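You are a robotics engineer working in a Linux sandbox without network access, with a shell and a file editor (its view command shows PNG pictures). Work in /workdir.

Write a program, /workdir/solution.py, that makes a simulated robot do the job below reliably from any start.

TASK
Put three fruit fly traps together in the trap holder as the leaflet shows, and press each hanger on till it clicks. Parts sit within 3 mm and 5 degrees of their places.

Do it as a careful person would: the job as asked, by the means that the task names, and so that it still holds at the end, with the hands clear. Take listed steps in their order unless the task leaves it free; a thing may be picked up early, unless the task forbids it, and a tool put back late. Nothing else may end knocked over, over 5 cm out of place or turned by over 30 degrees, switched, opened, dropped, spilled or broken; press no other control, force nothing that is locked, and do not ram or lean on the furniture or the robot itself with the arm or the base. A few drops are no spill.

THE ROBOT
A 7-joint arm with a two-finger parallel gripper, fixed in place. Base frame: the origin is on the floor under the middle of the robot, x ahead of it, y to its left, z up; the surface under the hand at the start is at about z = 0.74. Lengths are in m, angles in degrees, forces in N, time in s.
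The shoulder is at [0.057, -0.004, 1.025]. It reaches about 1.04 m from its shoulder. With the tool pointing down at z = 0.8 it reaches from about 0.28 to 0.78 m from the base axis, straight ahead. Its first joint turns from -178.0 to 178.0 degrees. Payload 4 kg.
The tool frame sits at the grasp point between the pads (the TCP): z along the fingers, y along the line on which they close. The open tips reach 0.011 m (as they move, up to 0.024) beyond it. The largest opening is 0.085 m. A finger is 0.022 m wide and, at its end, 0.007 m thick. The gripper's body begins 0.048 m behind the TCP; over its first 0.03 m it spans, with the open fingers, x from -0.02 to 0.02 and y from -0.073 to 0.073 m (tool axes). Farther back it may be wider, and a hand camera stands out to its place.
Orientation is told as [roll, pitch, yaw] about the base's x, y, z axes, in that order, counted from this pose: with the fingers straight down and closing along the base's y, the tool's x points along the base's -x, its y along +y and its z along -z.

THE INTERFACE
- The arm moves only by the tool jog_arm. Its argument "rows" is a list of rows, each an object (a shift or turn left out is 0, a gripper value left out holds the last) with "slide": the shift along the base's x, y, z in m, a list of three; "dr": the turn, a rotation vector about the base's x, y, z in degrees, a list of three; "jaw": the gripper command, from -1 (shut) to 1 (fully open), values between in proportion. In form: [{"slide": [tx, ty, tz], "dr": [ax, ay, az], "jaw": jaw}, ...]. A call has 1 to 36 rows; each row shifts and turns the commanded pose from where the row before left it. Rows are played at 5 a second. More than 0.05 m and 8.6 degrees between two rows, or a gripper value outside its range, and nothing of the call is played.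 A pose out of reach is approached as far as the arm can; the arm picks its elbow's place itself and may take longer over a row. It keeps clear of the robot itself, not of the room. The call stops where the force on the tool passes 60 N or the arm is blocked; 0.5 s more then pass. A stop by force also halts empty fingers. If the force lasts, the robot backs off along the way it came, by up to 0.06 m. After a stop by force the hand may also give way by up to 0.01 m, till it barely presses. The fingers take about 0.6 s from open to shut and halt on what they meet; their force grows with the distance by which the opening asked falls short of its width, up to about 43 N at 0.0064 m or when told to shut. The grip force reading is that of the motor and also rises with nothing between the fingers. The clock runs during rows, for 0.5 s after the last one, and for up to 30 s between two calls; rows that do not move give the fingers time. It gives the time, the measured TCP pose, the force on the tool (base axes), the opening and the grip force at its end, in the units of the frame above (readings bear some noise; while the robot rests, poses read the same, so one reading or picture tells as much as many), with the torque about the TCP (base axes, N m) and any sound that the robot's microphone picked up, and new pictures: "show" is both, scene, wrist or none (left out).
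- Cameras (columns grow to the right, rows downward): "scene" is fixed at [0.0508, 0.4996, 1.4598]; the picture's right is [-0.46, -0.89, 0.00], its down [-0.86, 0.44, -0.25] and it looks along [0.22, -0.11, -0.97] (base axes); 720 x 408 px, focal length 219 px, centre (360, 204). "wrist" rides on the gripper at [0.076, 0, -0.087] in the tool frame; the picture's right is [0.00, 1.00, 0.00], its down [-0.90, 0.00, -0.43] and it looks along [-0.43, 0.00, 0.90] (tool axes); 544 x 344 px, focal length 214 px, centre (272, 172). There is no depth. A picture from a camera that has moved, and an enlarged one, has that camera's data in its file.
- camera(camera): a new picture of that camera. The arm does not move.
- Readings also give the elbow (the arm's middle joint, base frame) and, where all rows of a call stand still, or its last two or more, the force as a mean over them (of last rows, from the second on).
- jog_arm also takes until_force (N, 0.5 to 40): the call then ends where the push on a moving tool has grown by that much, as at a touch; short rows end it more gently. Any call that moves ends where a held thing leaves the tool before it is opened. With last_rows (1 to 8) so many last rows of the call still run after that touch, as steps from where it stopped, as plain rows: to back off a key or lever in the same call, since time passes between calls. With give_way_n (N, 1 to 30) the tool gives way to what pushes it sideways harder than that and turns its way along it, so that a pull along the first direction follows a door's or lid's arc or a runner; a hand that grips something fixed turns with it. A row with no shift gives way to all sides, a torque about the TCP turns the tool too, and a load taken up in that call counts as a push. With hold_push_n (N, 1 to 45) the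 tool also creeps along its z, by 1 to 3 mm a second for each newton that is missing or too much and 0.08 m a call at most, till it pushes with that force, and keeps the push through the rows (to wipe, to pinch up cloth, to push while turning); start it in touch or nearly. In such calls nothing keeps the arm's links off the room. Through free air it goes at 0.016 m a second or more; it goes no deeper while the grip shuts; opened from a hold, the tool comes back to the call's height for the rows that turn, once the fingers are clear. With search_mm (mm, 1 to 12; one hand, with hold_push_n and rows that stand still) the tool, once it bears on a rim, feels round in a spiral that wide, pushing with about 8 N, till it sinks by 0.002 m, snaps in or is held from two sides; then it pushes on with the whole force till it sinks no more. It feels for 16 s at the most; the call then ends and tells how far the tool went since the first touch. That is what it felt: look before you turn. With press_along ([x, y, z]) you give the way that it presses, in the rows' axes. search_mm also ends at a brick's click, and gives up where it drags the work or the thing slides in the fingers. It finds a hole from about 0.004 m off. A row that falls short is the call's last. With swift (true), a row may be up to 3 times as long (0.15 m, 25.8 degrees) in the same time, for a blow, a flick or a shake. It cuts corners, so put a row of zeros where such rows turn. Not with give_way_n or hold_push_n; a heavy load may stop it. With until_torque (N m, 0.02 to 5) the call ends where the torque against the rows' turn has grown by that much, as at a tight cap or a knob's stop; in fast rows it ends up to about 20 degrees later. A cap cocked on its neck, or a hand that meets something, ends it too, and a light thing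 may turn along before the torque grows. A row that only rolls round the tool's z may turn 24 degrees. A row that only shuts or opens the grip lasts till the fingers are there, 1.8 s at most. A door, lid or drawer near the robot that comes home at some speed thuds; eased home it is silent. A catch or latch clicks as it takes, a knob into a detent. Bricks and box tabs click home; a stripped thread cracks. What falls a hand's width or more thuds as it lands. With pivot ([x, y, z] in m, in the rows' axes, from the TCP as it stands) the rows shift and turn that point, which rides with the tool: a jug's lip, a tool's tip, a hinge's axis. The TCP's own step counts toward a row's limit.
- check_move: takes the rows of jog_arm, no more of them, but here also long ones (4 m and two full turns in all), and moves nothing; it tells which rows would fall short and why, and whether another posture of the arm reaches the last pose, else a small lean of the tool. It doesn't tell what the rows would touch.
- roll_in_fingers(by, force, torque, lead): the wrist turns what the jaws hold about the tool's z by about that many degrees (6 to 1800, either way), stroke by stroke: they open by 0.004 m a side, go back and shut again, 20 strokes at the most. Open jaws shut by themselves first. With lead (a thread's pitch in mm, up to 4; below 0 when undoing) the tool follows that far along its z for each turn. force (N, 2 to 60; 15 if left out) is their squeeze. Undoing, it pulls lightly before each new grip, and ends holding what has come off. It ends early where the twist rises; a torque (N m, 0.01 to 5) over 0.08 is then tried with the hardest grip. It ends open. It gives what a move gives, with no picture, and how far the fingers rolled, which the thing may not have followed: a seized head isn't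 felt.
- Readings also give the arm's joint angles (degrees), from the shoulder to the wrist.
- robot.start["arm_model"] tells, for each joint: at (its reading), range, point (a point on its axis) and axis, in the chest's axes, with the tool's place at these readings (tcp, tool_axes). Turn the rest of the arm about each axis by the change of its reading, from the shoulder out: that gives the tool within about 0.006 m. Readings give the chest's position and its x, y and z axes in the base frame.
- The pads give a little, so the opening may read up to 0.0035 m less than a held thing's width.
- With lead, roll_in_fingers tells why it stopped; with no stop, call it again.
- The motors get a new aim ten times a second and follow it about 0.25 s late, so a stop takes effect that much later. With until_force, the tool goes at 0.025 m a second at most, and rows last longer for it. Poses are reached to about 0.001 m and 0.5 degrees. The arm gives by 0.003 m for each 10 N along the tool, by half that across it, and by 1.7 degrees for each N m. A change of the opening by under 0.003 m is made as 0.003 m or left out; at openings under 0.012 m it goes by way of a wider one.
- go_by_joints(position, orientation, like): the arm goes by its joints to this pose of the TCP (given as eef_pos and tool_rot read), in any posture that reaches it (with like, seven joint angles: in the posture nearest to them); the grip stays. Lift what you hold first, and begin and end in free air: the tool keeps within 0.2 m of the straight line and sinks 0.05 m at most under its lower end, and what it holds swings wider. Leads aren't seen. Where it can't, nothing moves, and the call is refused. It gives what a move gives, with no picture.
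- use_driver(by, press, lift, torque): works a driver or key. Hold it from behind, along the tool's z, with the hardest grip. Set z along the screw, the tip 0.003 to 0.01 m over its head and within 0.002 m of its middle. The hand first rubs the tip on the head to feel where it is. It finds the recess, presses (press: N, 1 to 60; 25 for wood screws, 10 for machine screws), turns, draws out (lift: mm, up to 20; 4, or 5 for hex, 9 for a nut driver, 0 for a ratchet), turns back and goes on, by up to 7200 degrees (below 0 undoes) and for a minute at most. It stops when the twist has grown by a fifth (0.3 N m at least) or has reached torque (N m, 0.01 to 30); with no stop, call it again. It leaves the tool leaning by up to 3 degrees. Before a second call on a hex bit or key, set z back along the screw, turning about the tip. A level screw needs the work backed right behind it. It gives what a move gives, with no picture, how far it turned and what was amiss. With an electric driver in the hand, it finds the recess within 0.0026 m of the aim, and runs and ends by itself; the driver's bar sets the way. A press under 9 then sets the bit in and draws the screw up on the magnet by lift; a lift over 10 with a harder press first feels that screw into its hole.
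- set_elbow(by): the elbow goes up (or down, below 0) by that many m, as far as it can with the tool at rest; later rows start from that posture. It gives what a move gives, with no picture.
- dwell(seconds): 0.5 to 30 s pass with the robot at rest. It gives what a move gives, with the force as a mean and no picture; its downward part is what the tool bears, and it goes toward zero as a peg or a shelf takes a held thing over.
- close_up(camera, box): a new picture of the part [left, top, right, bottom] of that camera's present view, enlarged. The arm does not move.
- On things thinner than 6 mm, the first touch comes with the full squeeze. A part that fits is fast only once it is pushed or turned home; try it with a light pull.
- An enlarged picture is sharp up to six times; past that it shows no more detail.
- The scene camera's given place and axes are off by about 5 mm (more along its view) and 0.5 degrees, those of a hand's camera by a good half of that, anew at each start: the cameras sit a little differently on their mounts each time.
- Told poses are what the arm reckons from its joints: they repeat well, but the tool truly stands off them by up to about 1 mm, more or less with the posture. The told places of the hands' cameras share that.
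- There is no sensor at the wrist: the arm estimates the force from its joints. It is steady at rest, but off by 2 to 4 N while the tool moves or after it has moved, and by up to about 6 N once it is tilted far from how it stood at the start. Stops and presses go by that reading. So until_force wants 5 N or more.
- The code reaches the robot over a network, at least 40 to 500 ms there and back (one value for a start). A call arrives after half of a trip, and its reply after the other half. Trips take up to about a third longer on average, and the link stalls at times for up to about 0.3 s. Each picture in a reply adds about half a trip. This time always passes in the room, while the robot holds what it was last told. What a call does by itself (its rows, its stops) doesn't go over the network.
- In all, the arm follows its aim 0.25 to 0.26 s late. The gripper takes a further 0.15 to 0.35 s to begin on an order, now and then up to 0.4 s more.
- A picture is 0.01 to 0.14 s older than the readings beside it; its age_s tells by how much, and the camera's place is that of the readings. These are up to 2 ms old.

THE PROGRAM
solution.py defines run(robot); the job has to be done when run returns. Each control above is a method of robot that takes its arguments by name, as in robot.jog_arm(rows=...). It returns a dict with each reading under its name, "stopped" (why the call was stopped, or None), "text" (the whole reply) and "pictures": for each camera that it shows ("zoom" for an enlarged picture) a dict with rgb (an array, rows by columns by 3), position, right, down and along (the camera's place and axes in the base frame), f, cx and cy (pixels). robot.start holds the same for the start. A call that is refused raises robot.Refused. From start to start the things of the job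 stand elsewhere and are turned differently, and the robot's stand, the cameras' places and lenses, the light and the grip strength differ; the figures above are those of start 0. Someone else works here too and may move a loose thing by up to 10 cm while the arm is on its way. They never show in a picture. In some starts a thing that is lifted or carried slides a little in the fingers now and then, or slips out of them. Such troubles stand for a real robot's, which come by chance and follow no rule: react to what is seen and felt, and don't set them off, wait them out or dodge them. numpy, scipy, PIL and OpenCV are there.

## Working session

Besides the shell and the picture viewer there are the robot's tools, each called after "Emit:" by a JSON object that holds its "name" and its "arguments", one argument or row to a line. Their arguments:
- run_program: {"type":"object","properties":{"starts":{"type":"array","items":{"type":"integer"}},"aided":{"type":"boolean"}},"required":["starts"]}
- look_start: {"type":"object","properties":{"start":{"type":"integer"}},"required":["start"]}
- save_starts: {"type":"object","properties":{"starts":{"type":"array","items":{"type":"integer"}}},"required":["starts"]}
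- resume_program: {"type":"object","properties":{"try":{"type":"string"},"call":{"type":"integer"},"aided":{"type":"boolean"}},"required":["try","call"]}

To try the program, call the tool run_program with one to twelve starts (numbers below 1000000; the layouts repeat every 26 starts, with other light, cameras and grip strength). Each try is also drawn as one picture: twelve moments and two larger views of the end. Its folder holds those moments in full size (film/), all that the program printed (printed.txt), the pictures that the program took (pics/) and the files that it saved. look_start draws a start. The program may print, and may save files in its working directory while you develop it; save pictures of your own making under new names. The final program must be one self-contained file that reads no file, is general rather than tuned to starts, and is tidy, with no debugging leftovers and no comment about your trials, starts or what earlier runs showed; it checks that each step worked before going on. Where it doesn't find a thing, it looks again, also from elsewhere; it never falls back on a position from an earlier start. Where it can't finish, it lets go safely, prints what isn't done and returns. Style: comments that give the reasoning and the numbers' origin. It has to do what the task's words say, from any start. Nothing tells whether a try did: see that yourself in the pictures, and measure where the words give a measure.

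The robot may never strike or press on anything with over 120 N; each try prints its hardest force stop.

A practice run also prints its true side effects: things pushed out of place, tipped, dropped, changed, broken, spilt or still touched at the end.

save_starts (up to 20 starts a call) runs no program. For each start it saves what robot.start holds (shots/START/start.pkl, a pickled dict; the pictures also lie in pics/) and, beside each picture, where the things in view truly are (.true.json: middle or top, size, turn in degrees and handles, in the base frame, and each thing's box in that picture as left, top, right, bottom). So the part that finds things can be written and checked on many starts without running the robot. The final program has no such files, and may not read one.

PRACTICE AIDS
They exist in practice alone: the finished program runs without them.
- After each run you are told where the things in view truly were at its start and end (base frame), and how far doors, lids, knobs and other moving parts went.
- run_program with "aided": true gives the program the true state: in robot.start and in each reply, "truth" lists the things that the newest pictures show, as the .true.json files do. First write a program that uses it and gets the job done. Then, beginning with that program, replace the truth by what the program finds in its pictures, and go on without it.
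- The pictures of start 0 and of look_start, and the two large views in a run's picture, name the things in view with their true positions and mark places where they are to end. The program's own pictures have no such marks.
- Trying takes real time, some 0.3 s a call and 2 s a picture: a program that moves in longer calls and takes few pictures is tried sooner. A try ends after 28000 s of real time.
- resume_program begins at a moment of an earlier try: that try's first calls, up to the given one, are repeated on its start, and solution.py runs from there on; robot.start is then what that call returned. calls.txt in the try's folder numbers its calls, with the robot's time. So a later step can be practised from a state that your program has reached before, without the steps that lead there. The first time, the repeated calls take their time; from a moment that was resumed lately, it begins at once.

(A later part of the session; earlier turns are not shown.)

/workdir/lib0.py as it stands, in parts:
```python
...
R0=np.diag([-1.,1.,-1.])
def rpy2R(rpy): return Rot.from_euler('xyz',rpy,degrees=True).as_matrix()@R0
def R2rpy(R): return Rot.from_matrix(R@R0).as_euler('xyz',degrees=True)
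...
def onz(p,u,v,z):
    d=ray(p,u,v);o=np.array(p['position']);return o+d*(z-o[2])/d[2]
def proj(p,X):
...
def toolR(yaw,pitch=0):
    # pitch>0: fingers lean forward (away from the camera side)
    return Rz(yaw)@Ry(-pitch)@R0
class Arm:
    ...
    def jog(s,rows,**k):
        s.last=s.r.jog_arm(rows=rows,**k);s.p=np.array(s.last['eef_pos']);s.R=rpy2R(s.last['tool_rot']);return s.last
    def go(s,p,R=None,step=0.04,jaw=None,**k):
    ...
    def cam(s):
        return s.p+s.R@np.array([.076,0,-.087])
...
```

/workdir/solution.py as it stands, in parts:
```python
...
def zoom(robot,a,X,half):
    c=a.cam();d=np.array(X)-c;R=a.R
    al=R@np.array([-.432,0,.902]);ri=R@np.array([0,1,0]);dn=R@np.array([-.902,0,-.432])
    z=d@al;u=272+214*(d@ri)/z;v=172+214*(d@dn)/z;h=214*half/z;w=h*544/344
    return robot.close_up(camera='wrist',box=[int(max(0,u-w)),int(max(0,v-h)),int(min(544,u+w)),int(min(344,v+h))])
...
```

View /workdir/m1.png

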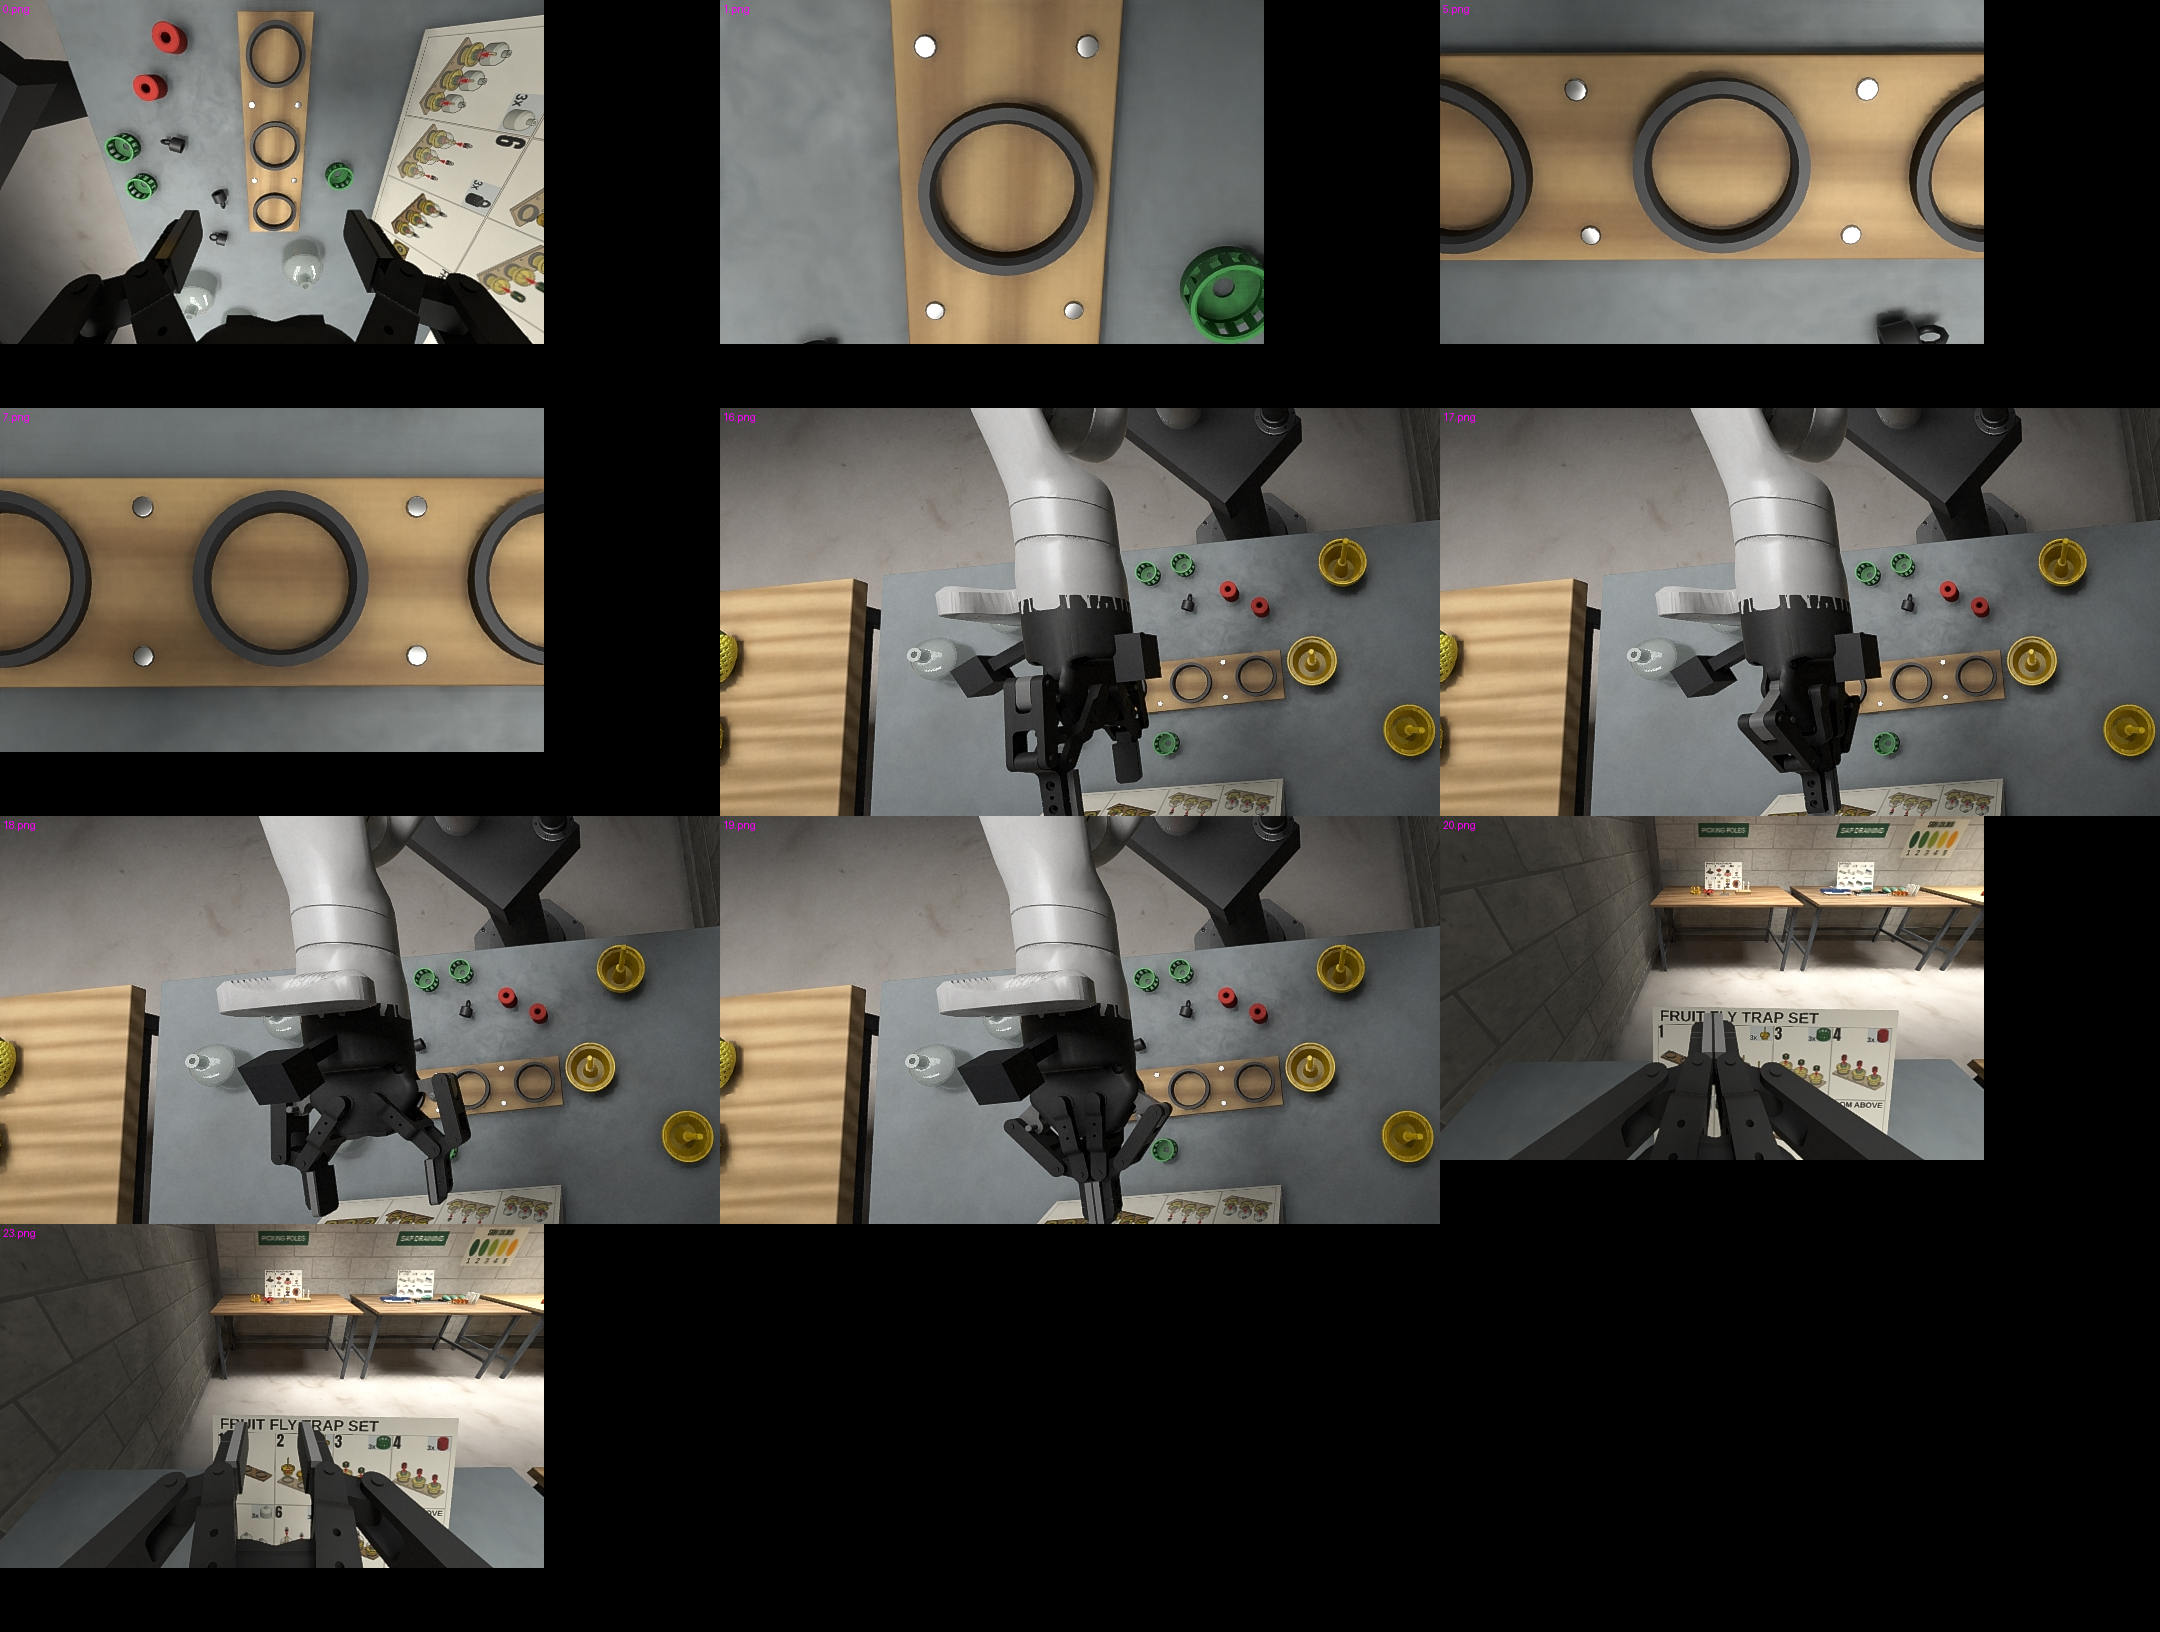

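```bash
mkdir -p /workdir/dev; cd /workdir; cat > dev/meas.py <<'EOF'
import numpy as np, cv2, pickle, json
from scipy.spatial.transform import Rotation as Rot
from scipy.optimize import least_squares
from scipy.ndimage import map_coordinates
from PIL import Image
def loadpic(path):
    p=json.load(open(path.replace('.png','.json')));p['rgb']=np.array(Image.open(path).convert('RGB'));return p
class V:
    def __init__(s,p):
        s.rgb=p['rgb'];s.f=p['f'];s.c=np.array([p['cx'],p['cy']])-.5
        u,_,vt=np.linalg.svd(np.array([p['right'],p['down'],p['along']]).T);s.R0=u@vt;s.p0=np.array(p['position'],float)
        s.img=cv2.GaussianBlur(s.rgb.astype(np.float32),(0,0),.8);s.cal(np.zeros(6))
    def cal(s,m): s.p=s.p0+s.R0@m[:3];s.R=s.R0@Rot.from_rotvec(m[3:6]).as_matrix()
    def proj(s,X):
        d=(X-s.p)@s.R;return s.c+s.f*d[...,:2]/d[...,2:]
    def ray(s,u,v): return s.R@np.array([(u-s.c[0])/s.f,(v-s.c[1])/s.f,1])
    def onz(s,u,v,z):
        d=s.ray(u,v);return s.p+d*(z-s.p[2])/d[2]
def circ(c,r,z,n=60):
    a=np.linspace(0,2*np.pi,n,endpoint=False);return np.stack([c[0]+r*np.cos(a),c[1]+r*np.sin(a),z+0*a],1),np.stack([-np.sin(a),np.cos(a),0*a],1)
def match(v,X,T,L,thr=2):
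    uv=v.proj(X);t=v.proj(X+1e-4*T)-uv;t/=np.linalg.norm(t,axis=1)[:,None];n=np.stack([t[:,1],-t[:,0]],1)
    s=np.arange(-L-1,L+1.01,.5);P=0
    for k in(-1,0,1):
        q=uv[:,None]+s[None,:,None]*n[:,None]+k*t[:,None]
        P=P+cv2.remap(v.img,q[...,0].astype(np.float32),q[...,1].astype(np.float32),cv2.INTER_LINEAR)/3
    g=np.linalg.norm(P[:,2:]-P[:,:-2],axis=2);s=s[1:-1]
    pk=(g[:,1:-1]>g[:,:-2])&(g[:,1:-1]>=g[:,2:])&(g[:,1:-1]>thr)
    sc=np.where(pk,np.minimum(g[:,1:-1],12)*np.exp(-.5*(s[1:-1]/(L*.5))**2),0);i=sc.argmax(1)+1;r=np.arange(len(i))
    a,b,c=g[r,i-1],g[r,i],g[r,i+1];d=s[i]+.25*(a-c)/np.minimum(a-2*b+c,-1e-6)
    h,w=v.rgb.shape[:2]
    ok=(sc.max(1)>0)&(uv[:,0]>L+2)&(uv[:,0]<w-L-3)&(uv[:,1]>L+2)&(uv[:,1]<h-L-3)
    return uv+d[:,None]*n,n,ok
def draw(v,Xs,sc=2):
    im=cv2.resize(v.rgb,None,fx=sc,fy=sc,interpolation=cv2.INTER_CUBIC)
    for X in Xs:
        for u in (v.proj(X)+.5)*sc-.5: cv2.circle(im,(int(round(u[0])),int(round(u[1]))),1,(255,0,255),-1)
    return im
EOF
cat > dev/cal1.py <<'EOF'
from meas import *
L=pickle.load(open('../runs/006_start1/log.pkl','rb'))
vs=[V(list(l['pictures'].values())[0]) for l in L[:16]]
# screws
def screws(x):
    c,s=np.cos(x[2]),np.sin(x[2]);return np.array([[x[0]+c*a*x[3]-s*b*x[4],x[1]+s*a*x[3]+c*b*x[4],x[5]] for a in(-1,1) for b in(-1,1)])
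obs=[]
x=np.array([.481,.416,np.radians(-45),.0615,.034,.753])
for v in vs:
    g=v.rgb.min(2);o=[]
    hsv=cv2.cvtColor(v.rgb,cv2.COLOR_RGB2HSV)
    n,lab,st,ce=cv2.connectedComponentsWithStats(((hsv[...,1]<60)).astype(np.uint8))
    for k,u in enumerate(v.proj(screws(x))):
        d=np.linalg.norm(ce-u,axis=1);j=d.argmin()
        if d[j]<v.f*.03 and st[j,4]<(v.f*.06)**2: o.append((k,ce[j]))
    obs.append(o)
print([len(o) for o in obs])
def res(p):
    out=[]
    for v,o in list(zip(vs,obs))[1::2]:
        v.cal(p[6:]);U=v.proj(screws(p[:6]))
        for k,u in o: out+=list((U[k]-u)/v.f*280)
    return np.array(out)
r=least_squares(res,np.r_[x,np.zeros(6)],x_scale=1e-3);print(r.x.round(4),np.degrees(r.x[9:]),r.fun.std())
m=r.x[6:]
def model(p):
    c,s=np.cos(p[2]),np.sin(p[2]);Xs=[];Ts=[]
    for k in(-1,0,1):
        for rr in p[5:7]:
            X,T=circ([p[0]+k*p[3]*c,p[1]+k*p[3]*s],rr,p[4]);Xs.append(X);Ts.append(T)
    return np.concatenate(Xs),np.concatenate(Ts)
p=np.r_[r.x[:3],r.x[3]*2,.765,.038,.031,m]
for L_ in(5,4,3,2,2):
    X,T=model(p);M=[]
    for v in vs: v.cal(p[7:]);M.append(match(v,X,T,max(1.5,L_*v.f/600)))
    def res(p):
        X,T=model(p);out=[]
        for v,(q,n,ok) in list(zip(vs,M))[1::2]:
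            v.cal(p[7:]);out.append(((v.proj(X)-q)*n).sum(1)[ok])
        return np.concatenate(out)
    r=least_squares(res,p,x_scale=1e-3,loss='cauchy',f_scale=.5);p=r.x;print(p.round(4),np.degrees(p[[2,10,11,12]]).round(2),np.median(abs(r.fun)))
X,T=model(p)
for v in vs:
    v.cal(p[7:]);q,n,ok=match(v,X,T,2);e=((q-v.proj(X))*n).sum(1)[ok];sh=np.linalg.lstsq(n[ok],e,rcond=None)[0];print(v.f,sh.round(2),np.median(abs(e)).round(2))
np.save('mount1.npy',p[7:])
Image.fromarray(draw(vs[5],[X])).save('../m1.png')
print(np.diag([-1,1,-1])@vs[1].R0)
EOF
cd dev; python3 cal1.py
```

```text
[2, 2, 2, 2, 4, 4, 4, 4, 4, 4, 4, 4, 4, 4, 1, 0]
[ 0.4881  0.4178 -0.7942  0.0639  0.0347  0.7534 -0.0013 -0.0031 -0.0127
 -0.0024  0.0031  0.0092] [-0.13997377  0.17536755  0.52869517] 0.3513593955879682
[ 4.880e-01  4.177e-01 -7.907e-01  1.258e-01  7.631e-01  3.920e-02
  3.050e-02 -8.000e-04 -2.900e-03 -7.600e-03 -3.000e-04  2.100e-03
  6.100e-03] [-4.531e+01 -2.000e-02  1.200e-01  3.500e-01] 0.3417769539421979
[ 4.879e-01  4.177e-01 -7.903e-01  1.255e-01  7.630e-01  3.910e-02
  3.030e-02 -7.000e-04 -2.800e-03 -6.600e-03  4.000e-04  1.900e-03
  5.800e-03] [-4.528e+01  2.000e-02  1.100e-01  3.300e-01] 0.2893170886310452
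[ 4.879e-01  4.177e-01 -7.909e-01  1.255e-01  7.630e-01  3.910e-02
  3.030e-02 -6.000e-04 -2.700e-03 -6.600e-03  6.000e-04  1.700e-03
  6.300e-03] [-4.531e+01  3.000e-02  1.000e-01  3.600e-01] 0.2712001552699863
[ 4.879e-01  4.177e-01 -7.909e-01  1.254e-01  7.630e-01  3.910e-02
  3.030e-02 -6.000e-04 -2.700e-03 -6.600e-03  7.000e-04  1.800e-03
  6.400e-03] [-4.532e+01  4.000e-02  1.000e-01  3.700e-01] 0.2539514565133021
[ 4.879e-01  4.177e-01 -7.912e-01  1.254e-01  7.630e-01  3.910e-02
  3.030e-02 -6.000e-04 -2.700e-03 -6.600e-03  7.000e-04  1.700e-03
  6.600e-03] [-4.533e+01  4.000e-02  1.000e-01  3.800e-01] 0.25129955973614315
213.5 [ 0.04 -0.21] 0.35
744.7 [0.18 0.47] 0.42
213.5 [-0.01 -0.46] 0.35
560.8 [-0.17  0.23] 0.24
213.5 [ 0.03 -0.6 ] 0.33
563.9 [ 0. -0.] 0.21
213.5 [-0.1   0.21] 0.3
675.4 [-0.17 -0.18] 0.26
213.5 [ 0.16 -0.21] 0.49
749.5 [-0.01 -0.25] 0.35
213.5 [-0.09 -0.48] 0.31
563.9 [0.03 0.15] 0.19
213.5 [-0.1  -0.18] 0.35
742.0 [-0.18  0.16] 0.2
213.5 [ 0.13 -0.45] 0.33
563.9 [ 0.01 -0.03] 0.28
[[-0.70620142 -0.63750366 -0.30800754]
 [ 0.70798989 -0.63921393 -0.30025967]
 [-0.00546607 -0.43011003  0.90275993]]
```

View /workdir/m1.png

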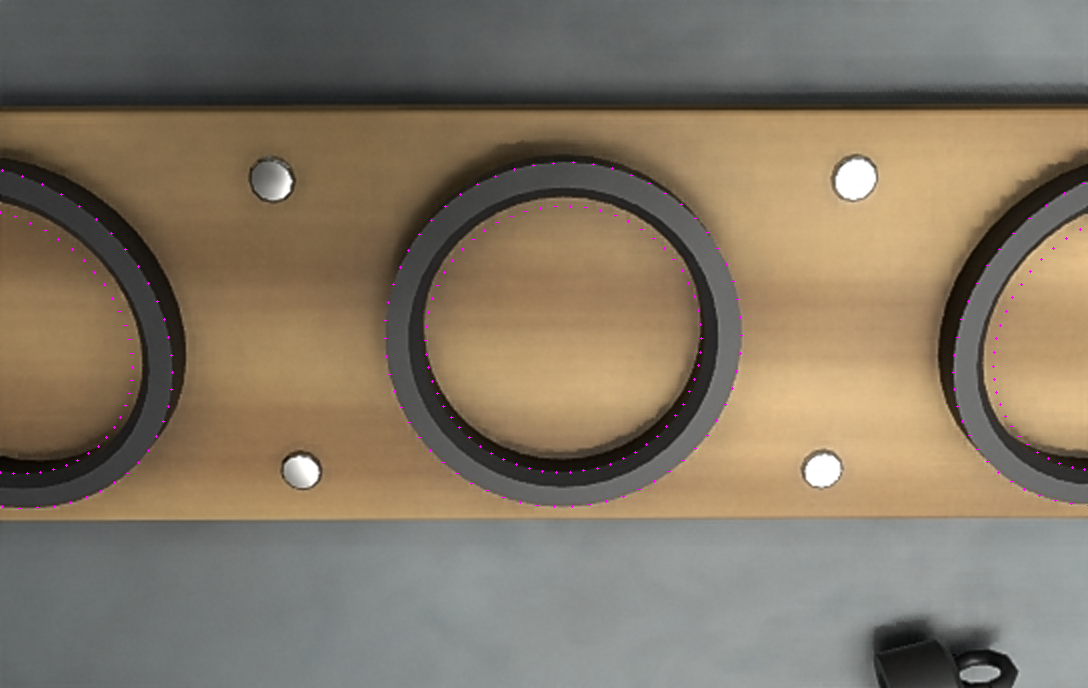

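```bash
cd /workdir/dev; cat >> meas.py <<'EOF'

class Shape:
    def __init__(s,prof,clear=False,skip=()):
        s.prof=np.array(prof,float)*1e-3;s.clear=clear;s.skip=skip
        k=5000;s.k=k;s.h=s.prof[:,1].max();s.r=s.prof[:,0].max()
        m=np.zeros((int(s.h*k)+4,int(s.r*k)+4),np.uint8)
        cv2.fillPoly(m,[np.round((s.prof*k+[0,1])*16).astype(np.int32)],1,shift=4);s.occ=cv2.erode(m,np.ones((3,3),np.uint8))>0
    def pts(s,cam,prof=None,n=48):
        P=s.prof if prof is None else np.array(prof)*1e-3
        a=np.linspace(0,2*np.pi,n,endpoint=False);X=[];T=[]
        for i,(r,z) in enumerate(P):
            if s.prof[i,0]>0 and i not in s.skip:
                x,t=circ([0,0],r,z,n);X.append(x);T.append(t)
        d=np.hypot(*cam[:2]);ph=np.arctan2(cam[1],cam[0])
        for i in range(len(P)-1):
            (r1,z1),(r2,z2)=P[i],P[i+1]
            if s.prof[i+1,1]-s.prof[i,1]>.002 and s.prof[i,0]>0:
                m=int((s.prof[i+1,1]-s.prof[i,1])/.002)+1
                c=np.clip((r1+(cam[2]-z1)*(r2-r1)/(z2-z1))/d,-1,1)
                for sg in(-1,1):
                    an=ph+sg*np.arccos(c);t=(np.arange(m)+.5)/m;r=r1+t*(r2-r1)
                    X.append(np.stack([r*np.cos(an),r*np.sin(an),z1+t*(z2-z1)],1));T.append(np.tile([(r2-r1)*np.cos(an),(r2-r1)*np.sin(an),z2-z1],(m,1))*(100 if abs(c)<1 else np.nan))
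        return np.concatenate(X),np.concatenate(T)
    def vis(s,X,cam):
        if s.clear: return np.ones(len(X),bool)
        d=cam-X;d/=np.linalg.norm(d,axis=1)[:,None];t=np.r_[np.arange(.0008,.01,.0005),np.arange(.01,.12,.001)]
        Q=X[:,None]+t[None,:,None]*d[:,None]
        i=np.clip(np.round(Q[...,2]*s.k+1).astype(int),0,s.occ.shape[0]-1);j=np.clip(np.round(np.hypot(Q[...,0],Q[...,1])*s.k).astype(int),0,s.occ.shape[1]-1)
        return ~s.occ[i,j].any(1)
def fitdims(obs,prof,d0,mount=None,clear=False,skip=(),Ls=(5,4,3,2,2),free_mount=False,prior=1.):
    """obs: list of (view, [pos...], z0); prof(d)->profile"""
    d=np.array(d0,float);nd=len(d)
    sh=np.zeros(2*len(obs))
    for L in Ls:
        S=Shape(prof(d),clear,skip);M=[]
        for k,(v,pos) in enumerate(obs):
            o=np.array(pos)+np.r_[sh[2*k:2*k+2]*1e-3,0];X,T=S.pts(v.p-o);ok=S.vis(X,v.p-o)&np.isfinite(T[:,0]);T=np.nan_to_num(T,nan=1.)
            q,n,o2=match(v,X+o,T,L);M.append((q,n,ok&o2))
        def res(p):
            out=[(p[:nd]-d0)*.05*prior]
            for k,((v,pos),(q,n,ok)) in enumerate(zip(obs,M)):
                o=np.array(pos)+np.r_[p[nd+2*k:nd+2*k+2]*1e-3,0];X,T=S.pts(v.p-o,prof(p[:nd]));out.append(((v.proj(X+o)-q)*n).sum(1)[ok])
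            return np.concatenate(out)
        r=least_squares(res,np.r_[d,sh],loss='cauchy',f_scale=.5);d=r.x[:nd];sh=r.x[nd:]
    print('dims',d.round(1),'shift',sh.round(1),'res',np.median(abs(r.fun)).round(2))
    ims=[]
    for k,(v,pos) in enumerate(obs):
        o=np.array(pos)+np.r_[sh[2*k:2*k+2]*1e-3,0];X,T=S.pts(v.p-o,prof(d));ok=S.vis(X,v.p-o)&np.isfinite(T[:,0])
        im=draw(v,[X[ok]+o]);u=(v.proj(X+o)*2);a=np.maximum(u.min(0)-20,0).astype(int);b=(u.max(0)+20).astype(int);ims.append(im[a[1]:b[1],a[0]:b[0]])
    return d,ims
def strip(ims,out,H=None):
    if H: ims=[cv2.resize(i,(int(i.shape[1]*H/i.shape[0]),H),interpolation=cv2.INTER_AREA) for i in ims]
    h=max(i.shape[0] for i in ims);Image.fromarray(np.concatenate([np.pad(i,((0,h-i.shape[0]),(0,0),(0,0))) for i in ims],1)).save(out)
EOF
cat > cal2.py <<'EOF'
from meas import *
L=pickle.load(open('../runs/006_start1/log.pkl','rb'))
vs=[V(list(l['pictures'].values())[0]) for l in L[:16]]
def model(p):
    c,s=np.cos(p[2]),np.sin(p[2]);Xs=[];Ts=[]
    for k in(-1,0,1):
        for rr in p[5:7]:
            X,T=circ([p[0]+k*p[3]*c,p[1]+k*p[3]*s],rr,p[4]);Xs.append(X);Ts.append(T)
    return np.concatenate(Xs),np.concatenate(Ts)
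p=np.r_[.4879,.4177,-.7912,.1254,.763,.0391,.034,np.load('mount1.npy')]
for L_ in(4,3,2,2,2):
    X,T=model(p);M=[]
    for v in vs: v.cal(p[7:]);M.append(match(v,X,T,max(1.5,L_*v.f/600)))
    def res(p):
        X,T=model(p);out=[]
        for v,(q,n,ok) in list(zip(vs,M))[1::2]:
            v.cal(p[7:]);out.append(((v.proj(X)-q)*n).sum(1)[ok])
        return np.concatenate(out)
    r=least_squares(res,p,x_scale=1e-3,loss='cauchy',f_scale=.5);p=r.x
print(p.round(4),np.degrees(p[[2,10,11,12]]).round(2),np.median(abs(r.fun)))
m=p[7:];np.save('mount1.npy',m)
for v in vs:v.cal(m)
import glob
Z=[V(loadpic(f)) for f in sorted(glob.glob('../runs/005_start1/pics/*zoom.png'))]
for v in Z:v.cal(m)
def back(v,pos,pts):
    # intersect with the vertical plane through the axis, square to the view
    o=np.array(pos);n=(v.p-o)*[1,1,0];n/=np.linalg.norm(n);out=[]
    for u,w in pts:
        d=v.ray(544-u-.5,344-w-.5);X=v.p+d*((o-v.p)@n)/(d@n);out.append((round(1e3*np.hypot(*(X-o)[:2]),1),round(1e3*(X[2]-.74),1)))
    return out
print(back(Z[1],[.127,.497,.74],[(813-544,30),(802-544,36),(824-544,36),(802-544,120),(796-544,194),(832-544,194),(721-544,200),(906-544,200),(761-544,268),(868-544,268)]))
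print(back(Z[10],[.603,.065,.74],[(776-544,1082-1032),(848-544,1082-1032),(778-544,1125-1032),(698-544,1190-1032),(929-544,1190-1032),(702-544,1290-1032),(926-544,1290-1032),(720-544,1150-1032)]))
d,i1=fitdims([(Z[3],[.291,.424,.74])],lambda d:[(d[4],0),(d[0]-d[2],0),(d[0],d[2]),(d[0],d[1]-d[2]),(d[0]-d[2],d[1]),(d[3],d[1]),(d[4],d[1]-d[5])],[16.5,32,1.5,7.5,6,1.5])
d,i2=fitdims([(Z[4],[.32,.245,.74]),(Z[5],[.378,.202,.74])],lambda d:[(d[4],0),(d[0],0),(d[0],d[1]),(d[2],d[1]),(d[3],d[1]-d[6]),(d[3],d[5]),(d[4],d[5])],[21,23,19,17.5,5.8,3,1.5])
strip(i1+i2,'../m1.png',450)
EOF
python3 cal2.py
```

```text
[ 4.879e-01  4.177e-01 -7.905e-01  1.252e-01  7.630e-01  3.900e-02
  3.390e-02 -7.000e-04 -2.700e-03 -6.100e-03  7.000e-04  1.800e-03
  6.100e-03] [-4.529e+01  4.000e-02  1.000e-01  3.500e-01] 0.13842986727134973
[(np.float64(0.2), np.float64(128.2)), (np.float64(4.3), np.float64(125.8)), (np.float64(4.6), np.float64(125.7)), (np.float64(5.0), np.float64(87.4)), (np.float64(8.8), np.float64(45.6)), (np.float64(9.2), np.float64(45.5)), (np.float64(46.9), np.float64(42.1)), (np.float64(46.8), np.float64(41.3)), (np.float64(30.0), np.float64(-6.6)), (np.float64(30.5), np.float64(-7.1))]
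[(np.float64(13.2), np.float64(78.4)), (np.float64(11.6), np.float64(78.2)), (np.float64(12.8), np.float64(62.9)), (np.float64(41.9), np.float64(38.7)), (np.float64(40.8), np.float64(38.2)), (np.float64(42.2), np.float64(-1.0)), (np.float64(41.0), np.float64(-1.6)), (np.float64(33.4), np.float64(53.8))]
dims [16.6 32.1  1.5  8.   6.2  1.5] shift [-0.5  0.7] res 0.15
dims [21.1 23.  19.  18.   5.6  4.   1. ] shift [ 0.1  0.1 -0.   0.7] res 0.18
```

View /workdir/m1.png

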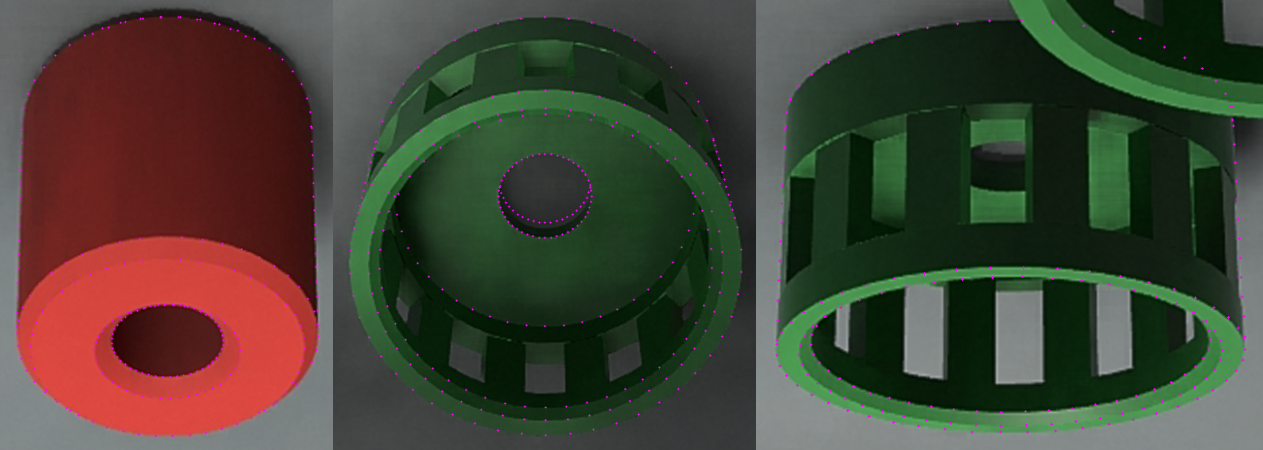

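```bash
cd /workdir/dev; cat > cal3.py <<'EOF'
from meas import *
import glob
m=np.load('mount1.npy')
Z=[V(loadpic(f)) for f in sorted(glob.glob('../runs/005_start1/pics/*zoom.png'))]
for v in Z:v.cal(m)
B=[.127,.497,.74]
def bowl(d): return [(0,0),(d[0],0),(d[0],12),(38,d[1]),(d[2],d[1]),(d[2],d[3]),(d[4],d[3]),(d[5],d[3]-1.5),(d[5],d[6]),(d[7],d[6]),(d[8],d[9]),(d[10],d[9]),(d[11],d[12]),(d[13],d[12]),(d[13],d[14]-d[15]),(d[16],d[14]),(0,d[14])]
d,i1=fitdims([(Z[0],B),(Z[1],B),(Z[2],B)],bowl,[29,30,45.5,41,43.5,42,35,37,25,3,14,9,46,5,129,2,3.3],skip=(2,3),Ls=(7,5,4,3,2,2))
D=[.603,.065,.74]
def dome(d): return [(d[0],0),(d[0],d[1]),(d[2],d[3]),(d[2],d[4]),(d[5],d[4])]
d,i2=fitdims([(Z[9],D),(Z[10],D)],dome,[41,39,12.5,64,79,6],clear=True,Ls=(7,5,4,3,2,2))
strip(i1,'../m1.png',520);strip(i2,'../m2.png',600)
EOF
python3 cal3.py
```

```text
dims [ 29.3  30.   45.3  40.8  43.8  41.8  39.3  36.4  27.    4.3  14.9   9.1
  46.2   5.  129.3   2.2   3.5] shift [ 0.5  0.6  0.1  0.4 -0.3  0.9] res 0.28
dims [40.9 42.5 12.5 61.5 79.1  5.8] shift [0.2 0.4 0.  0.6] res 0.25
```

View /workdir/m1.png

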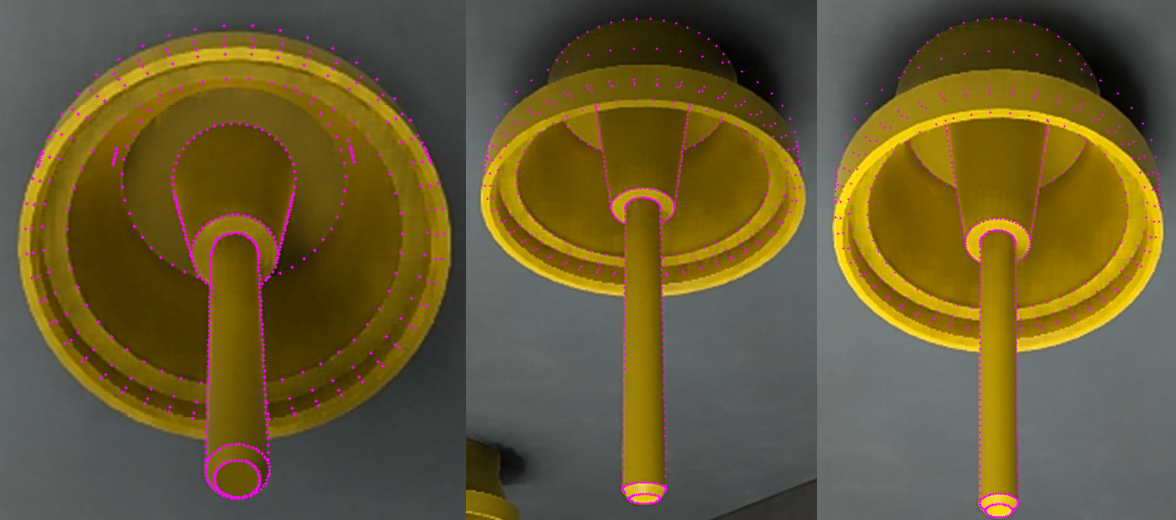

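View /workdir/m2.png

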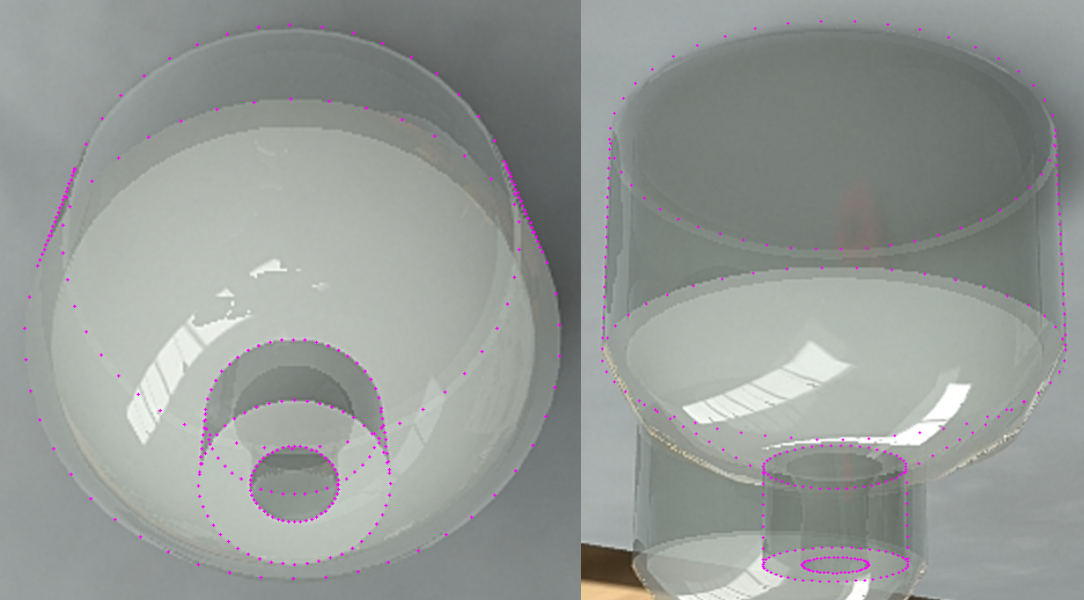

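```bash
cd /workdir/dev; cat > cal3.py <<'EOF'
from meas import *
import glob
m=np.load('mount1.npy')
Z=[V(loadpic(f)) for f in sorted(glob.glob('../runs/005_start1/pics/*zoom.png'))]
for v in Z:v.cal(m)
B=[.127,.497,.74]
def bowl(d): return [(0,0),(d[0],0),(d[10],d[11]),(40,d[1]),(d[2],d[1]),(d[2],d[3]),(d[4],d[3]),(d[5],d[9]),(d[5],d[6]),(d[7],d[6]),(d[8],4),(15,4),(9,46),(5,46),(5,127),(3.5,129),(0,129)]
d,i1=fitdims([(Z[0],B),(Z[1],B),(Z[2],B)],bowl,[29.3,36,45.5,46,43.7,42,39,36.4,27,44.5,30.5,11],skip=(2,3),Ls=(5,4,3,2,2))
print(d)
L=pickle.load(open('../runs/006_start1/log.pkl','rb'))
vs=[V(list(l['pictures'].values())[0]) for l in L[:16]]
for v in vs:v.cal(m)
H=[.4879,.4177,.74]
d,i2=fitdims([(vs[k],H) for k in (1,3,5,7,9,11)],lambda d:[(d[0],d[1]),(d[2],d[1]),(d[2],d[3]),(d[4],d[3]),(d[0],d[1]+.01)],[31.5,12,39,23,33.9])
v=vs[5]
for u,w in [(10,55),(530,54),(10,260),(530,259),(136,90),(427,89),(150,235),(411,235)]:
    X=v.onz(u,w,.752)-H;print((Rot.from_euler('z',.7905).apply(X)*1e3).round(1))
v=vs[0]
for u,w in [(239,11),(314,11),(249,231),(299,231)]:
    X=v.onz(u,w,.752)-H;print((Rot.from_euler('z',.7905).apply(X)*1e3).round(1))
# leaflet corners
v=V(loadpic('../runs/004_start1/pics/004_wrist.png'));v.cal(m)
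a=v.onz(543-127,343-254,.74);b=v.onz(543-392,343-260,.74);print(a,b,np.linalg.norm(a-b))
for u,w in [(133,72),(391,72)]:
    X=v.onz(543-u,343-w,1.005);print(X,Rot.from_euler('z',47,degrees=True).apply(X-(a+b)/2))
print(Rot.from_euler('z',47,degrees=True).apply(np.array([.73,.581,.873])-(a+b)/2))
strip(i1+i2[1:2],'../m1.png',400)
ims=[]
for k in (6,7):
    v=Z[k];e=np.array([np.cos(np.radians(-153+180)),np.sin(np.radians(-153+180)),0])*-1
    s=np.cross([0,0,1],e);c=np.array([.37,.305,.7515]);o=c-.0175*e
    X=[]
    for r,h in [(11.5,0),(11.5,16),(9.5,18)]:
        a=np.linspace(0,6.28,40);X.append(o+1e-3*(h*e+r*np.cos(a)[:,None]*s+r*np.sin(a)[:,None]*np.array([0,0,1])))
    a=np.linspace(0,6.28,24);X.append(o+1e-3*(26*e+7*np.cos(a)[:,None]*e+7*np.sin(a)[:,None]*np.array([0,0,1])))
    v.rgb=(255*(v.rgb/255)**.6).astype(np.uint8)
    ims.append(draw(v,X)[150:650,300:800])
strip(ims,'../m2.png')
EOF
python3 cal3.py
```

```text
dims [29.3 35.8 45.6 47.9 45.7 41.7 39.  36.5 27.  46.1 35.5 10.3] shift [ 0.5  0.7  0.2  0.7 -0.3  1.1] res 0.21
[29.3        35.80129801 45.64779391 47.9328256  45.6950649  41.72530326
 39.04962988 36.46283825 27.03207366 46.07420864 35.53635419 10.28165074]
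dims [31.5 12.3 39.  23.1 33.9] shift [ 0.2  0.  -0.1  0.   0.1  0.1  0.   0.   0.1  0.1 -0.  -0. ] res 0.1
[-114.1   48.2   12. ]
[104.7  48.1  12. ]
[-133.1  -47.7   12. ]
[123.2 -47.9  12. ]
[-62.6  33.7  12. ]
[62.9 33.9 12. ]
[-62.9 -34.5  12. ]
[ 63.1 -34.8  12. ]
[-174.1  -45.    12. ]
[-174.5   48.3   12. ]
[174.6 -47.8  12. ]
[175.3  49.5  12. ]
[0.51726565 0.67498622 0.74      ] [0.80942955 0.36146104 0.74      ] 0.42855312499424253
[0.65424888 0.89118416 1.005     ] [-0.27897137  0.24770409  0.265     ]
[0.92785031 0.4631657  1.005     ] [0.22065723 0.15589562 0.265     ]
[-0.0004549   0.09155986  0.133     ]
```

View /workdir/m1.png

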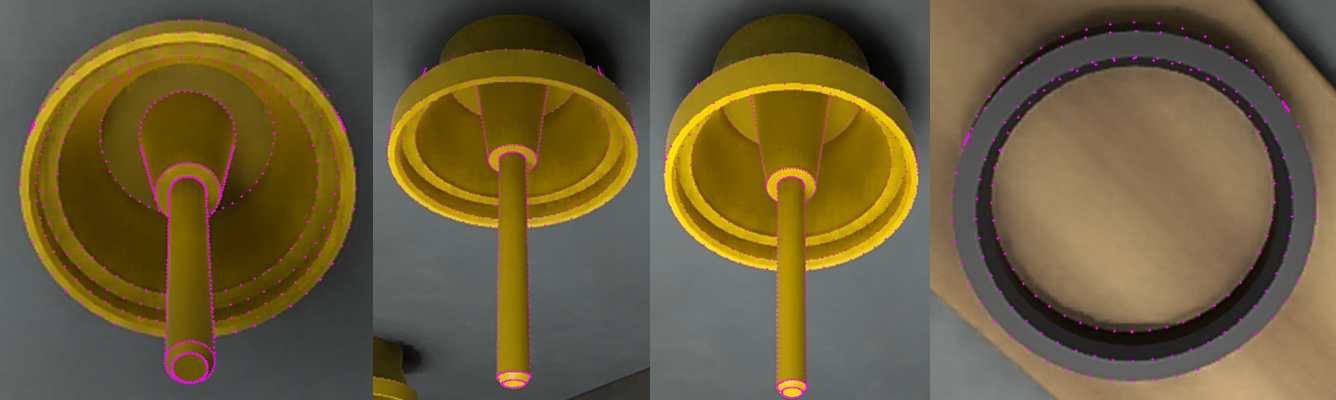

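View /workdir/m2.png

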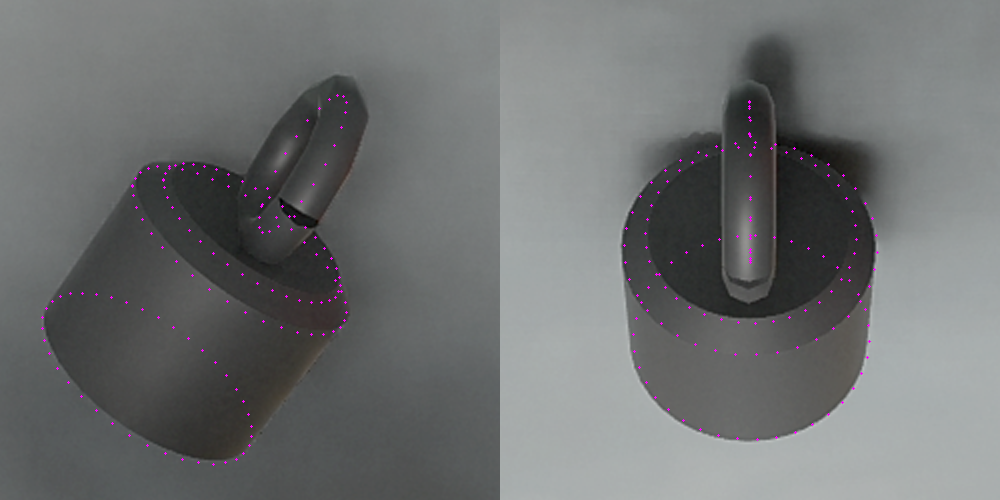

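```bash
cd /workdir/dev; cat > hand.py <<'EOF'
from meas import *
import sys;sys.path.insert(0,'..')
from lib0 import rpy2R
L=pickle.load(open('../runs/006_start1/log.pkl','rb'))
ims=[]
for i,p,r in [(16,[0.55, 0.5493, 1.1502],[-79.8, 0.0, 134.9]),(18,[0.55, 0.551, 1.1504],[-0.6, 80.0, -135.8])]:
    v=V(L[i]['pictures']['zoom']);R=rpy2R(r)
    v.rgb=(255*(v.rgb/255)**.5).astype(np.uint8)
    def box(lo,hi):
        t=np.linspace(0,1,10);o=[]
        for a in range(3):
            for b in (0,1):
                for c in (0,1):
                    X=np.zeros((10,3));X[:,a]=lo[a]+t*(hi[a]-lo[a]);X[:,(a+1)%3]=(lo,hi)[b][(a+1)%3];X[:,(a+2)%3]=(lo,hi)[c][(a+2)%3];o.append(X)
        return np.concatenate(o)
    X=[box([.06,-.018,-.12],[.105,.018,-.08]),box([.04,-.047,-.175],[.095,.047,-.155])]
    ims.append(draw(v,[x@R.T+p for x in X])[250:816,350:1000])
strip(ims,'../m1.png')
EOF
python3 hand.py
```

```text
(no output)
```

View /workdir/m1.png

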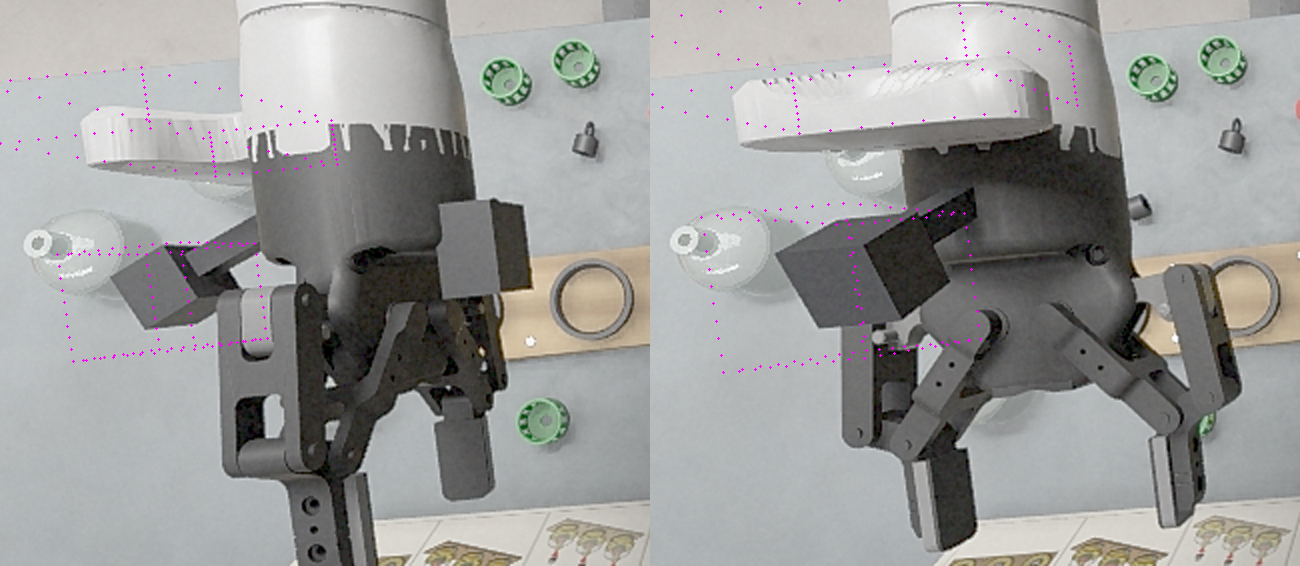

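```bash
cd /workdir; cp lib0.py solution.py; cat >> solution.py <<'EOF'
import pickle
def run(robot):
    a=Arm(robot);log=[]
    a.go([.25,.42,1.1],toolR(-60))
    a.go([.36,.36,1.05],toolR(-135))
    sc=robot.start['pictures']['scene'];c=np.array(sc['position'])
    P=np.array([.40,.33,1.05]);y=c-P;y/=np.linalg.norm(y)
    z=np.array([1,0,0.]);z-=y*(z@y);z/=np.linalg.norm(z)
    R=np.array([np.cross(y,z),y,z]).T
    r=a.go(P+z*.08,R);print(r['eef_pos'],r['tool_rot'],r['joint angles'],P+z*.08,R2rpy(R))
    u,v=proj(sc,P)
    for j in (1,-.3):
        r=a.jog([{'jaw':j}]*5)
        log.append((r,robot.close_up(camera='scene',box=[int(max(0,u-70)),int(max(0,v-70)),int(u+70),int(min(408,v+70))])))
    T=np.array([.45,.35,.95]);R=toolR(-135+60)
    def err(): return np.round((a.p-T)*1e3,1),np.round(Rot.from_matrix(a.R@R.T).as_rotvec(degrees=True),2),a.last['force'],a.last['time_s']
    a.go(T,R);print('arrive',*err(),a.last['joint angles'])
    for k in range(2): a.jog([{}]);print('still',*err())
    for k in range(3): a.go(T,R);print('again',*err())
    r=robot.set_elbow(by=.3);a.jog([{}]);print('elbow',*err(),r['joint angles'],r['text'][-200:])
    for k in range(2): a.go(T,R);print('again',*err())
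    for d in ([.0003,0,0],[.0003,0,0],[.0003,0,0],[0,.0005,0],[0,-.0005,0],[0,0,.0005],[0,0,-.001],[0,0,-.02],[0,0,.02]):
        a.jog([{'slide':d}]);print(d,*err())
    a.jog([{'slide':[0,0,-.04]}]*2,until_force=5);print('uf',*err(),a.last['stopped'])
    a.jog([{'slide':[0,0,.04]}]*2);print('up',*err())
    a.jog([{}]);print('still',*err())
    pickle.dump(log,open('log.pkl','wb'))
EOF
```

```text
(no output)
```

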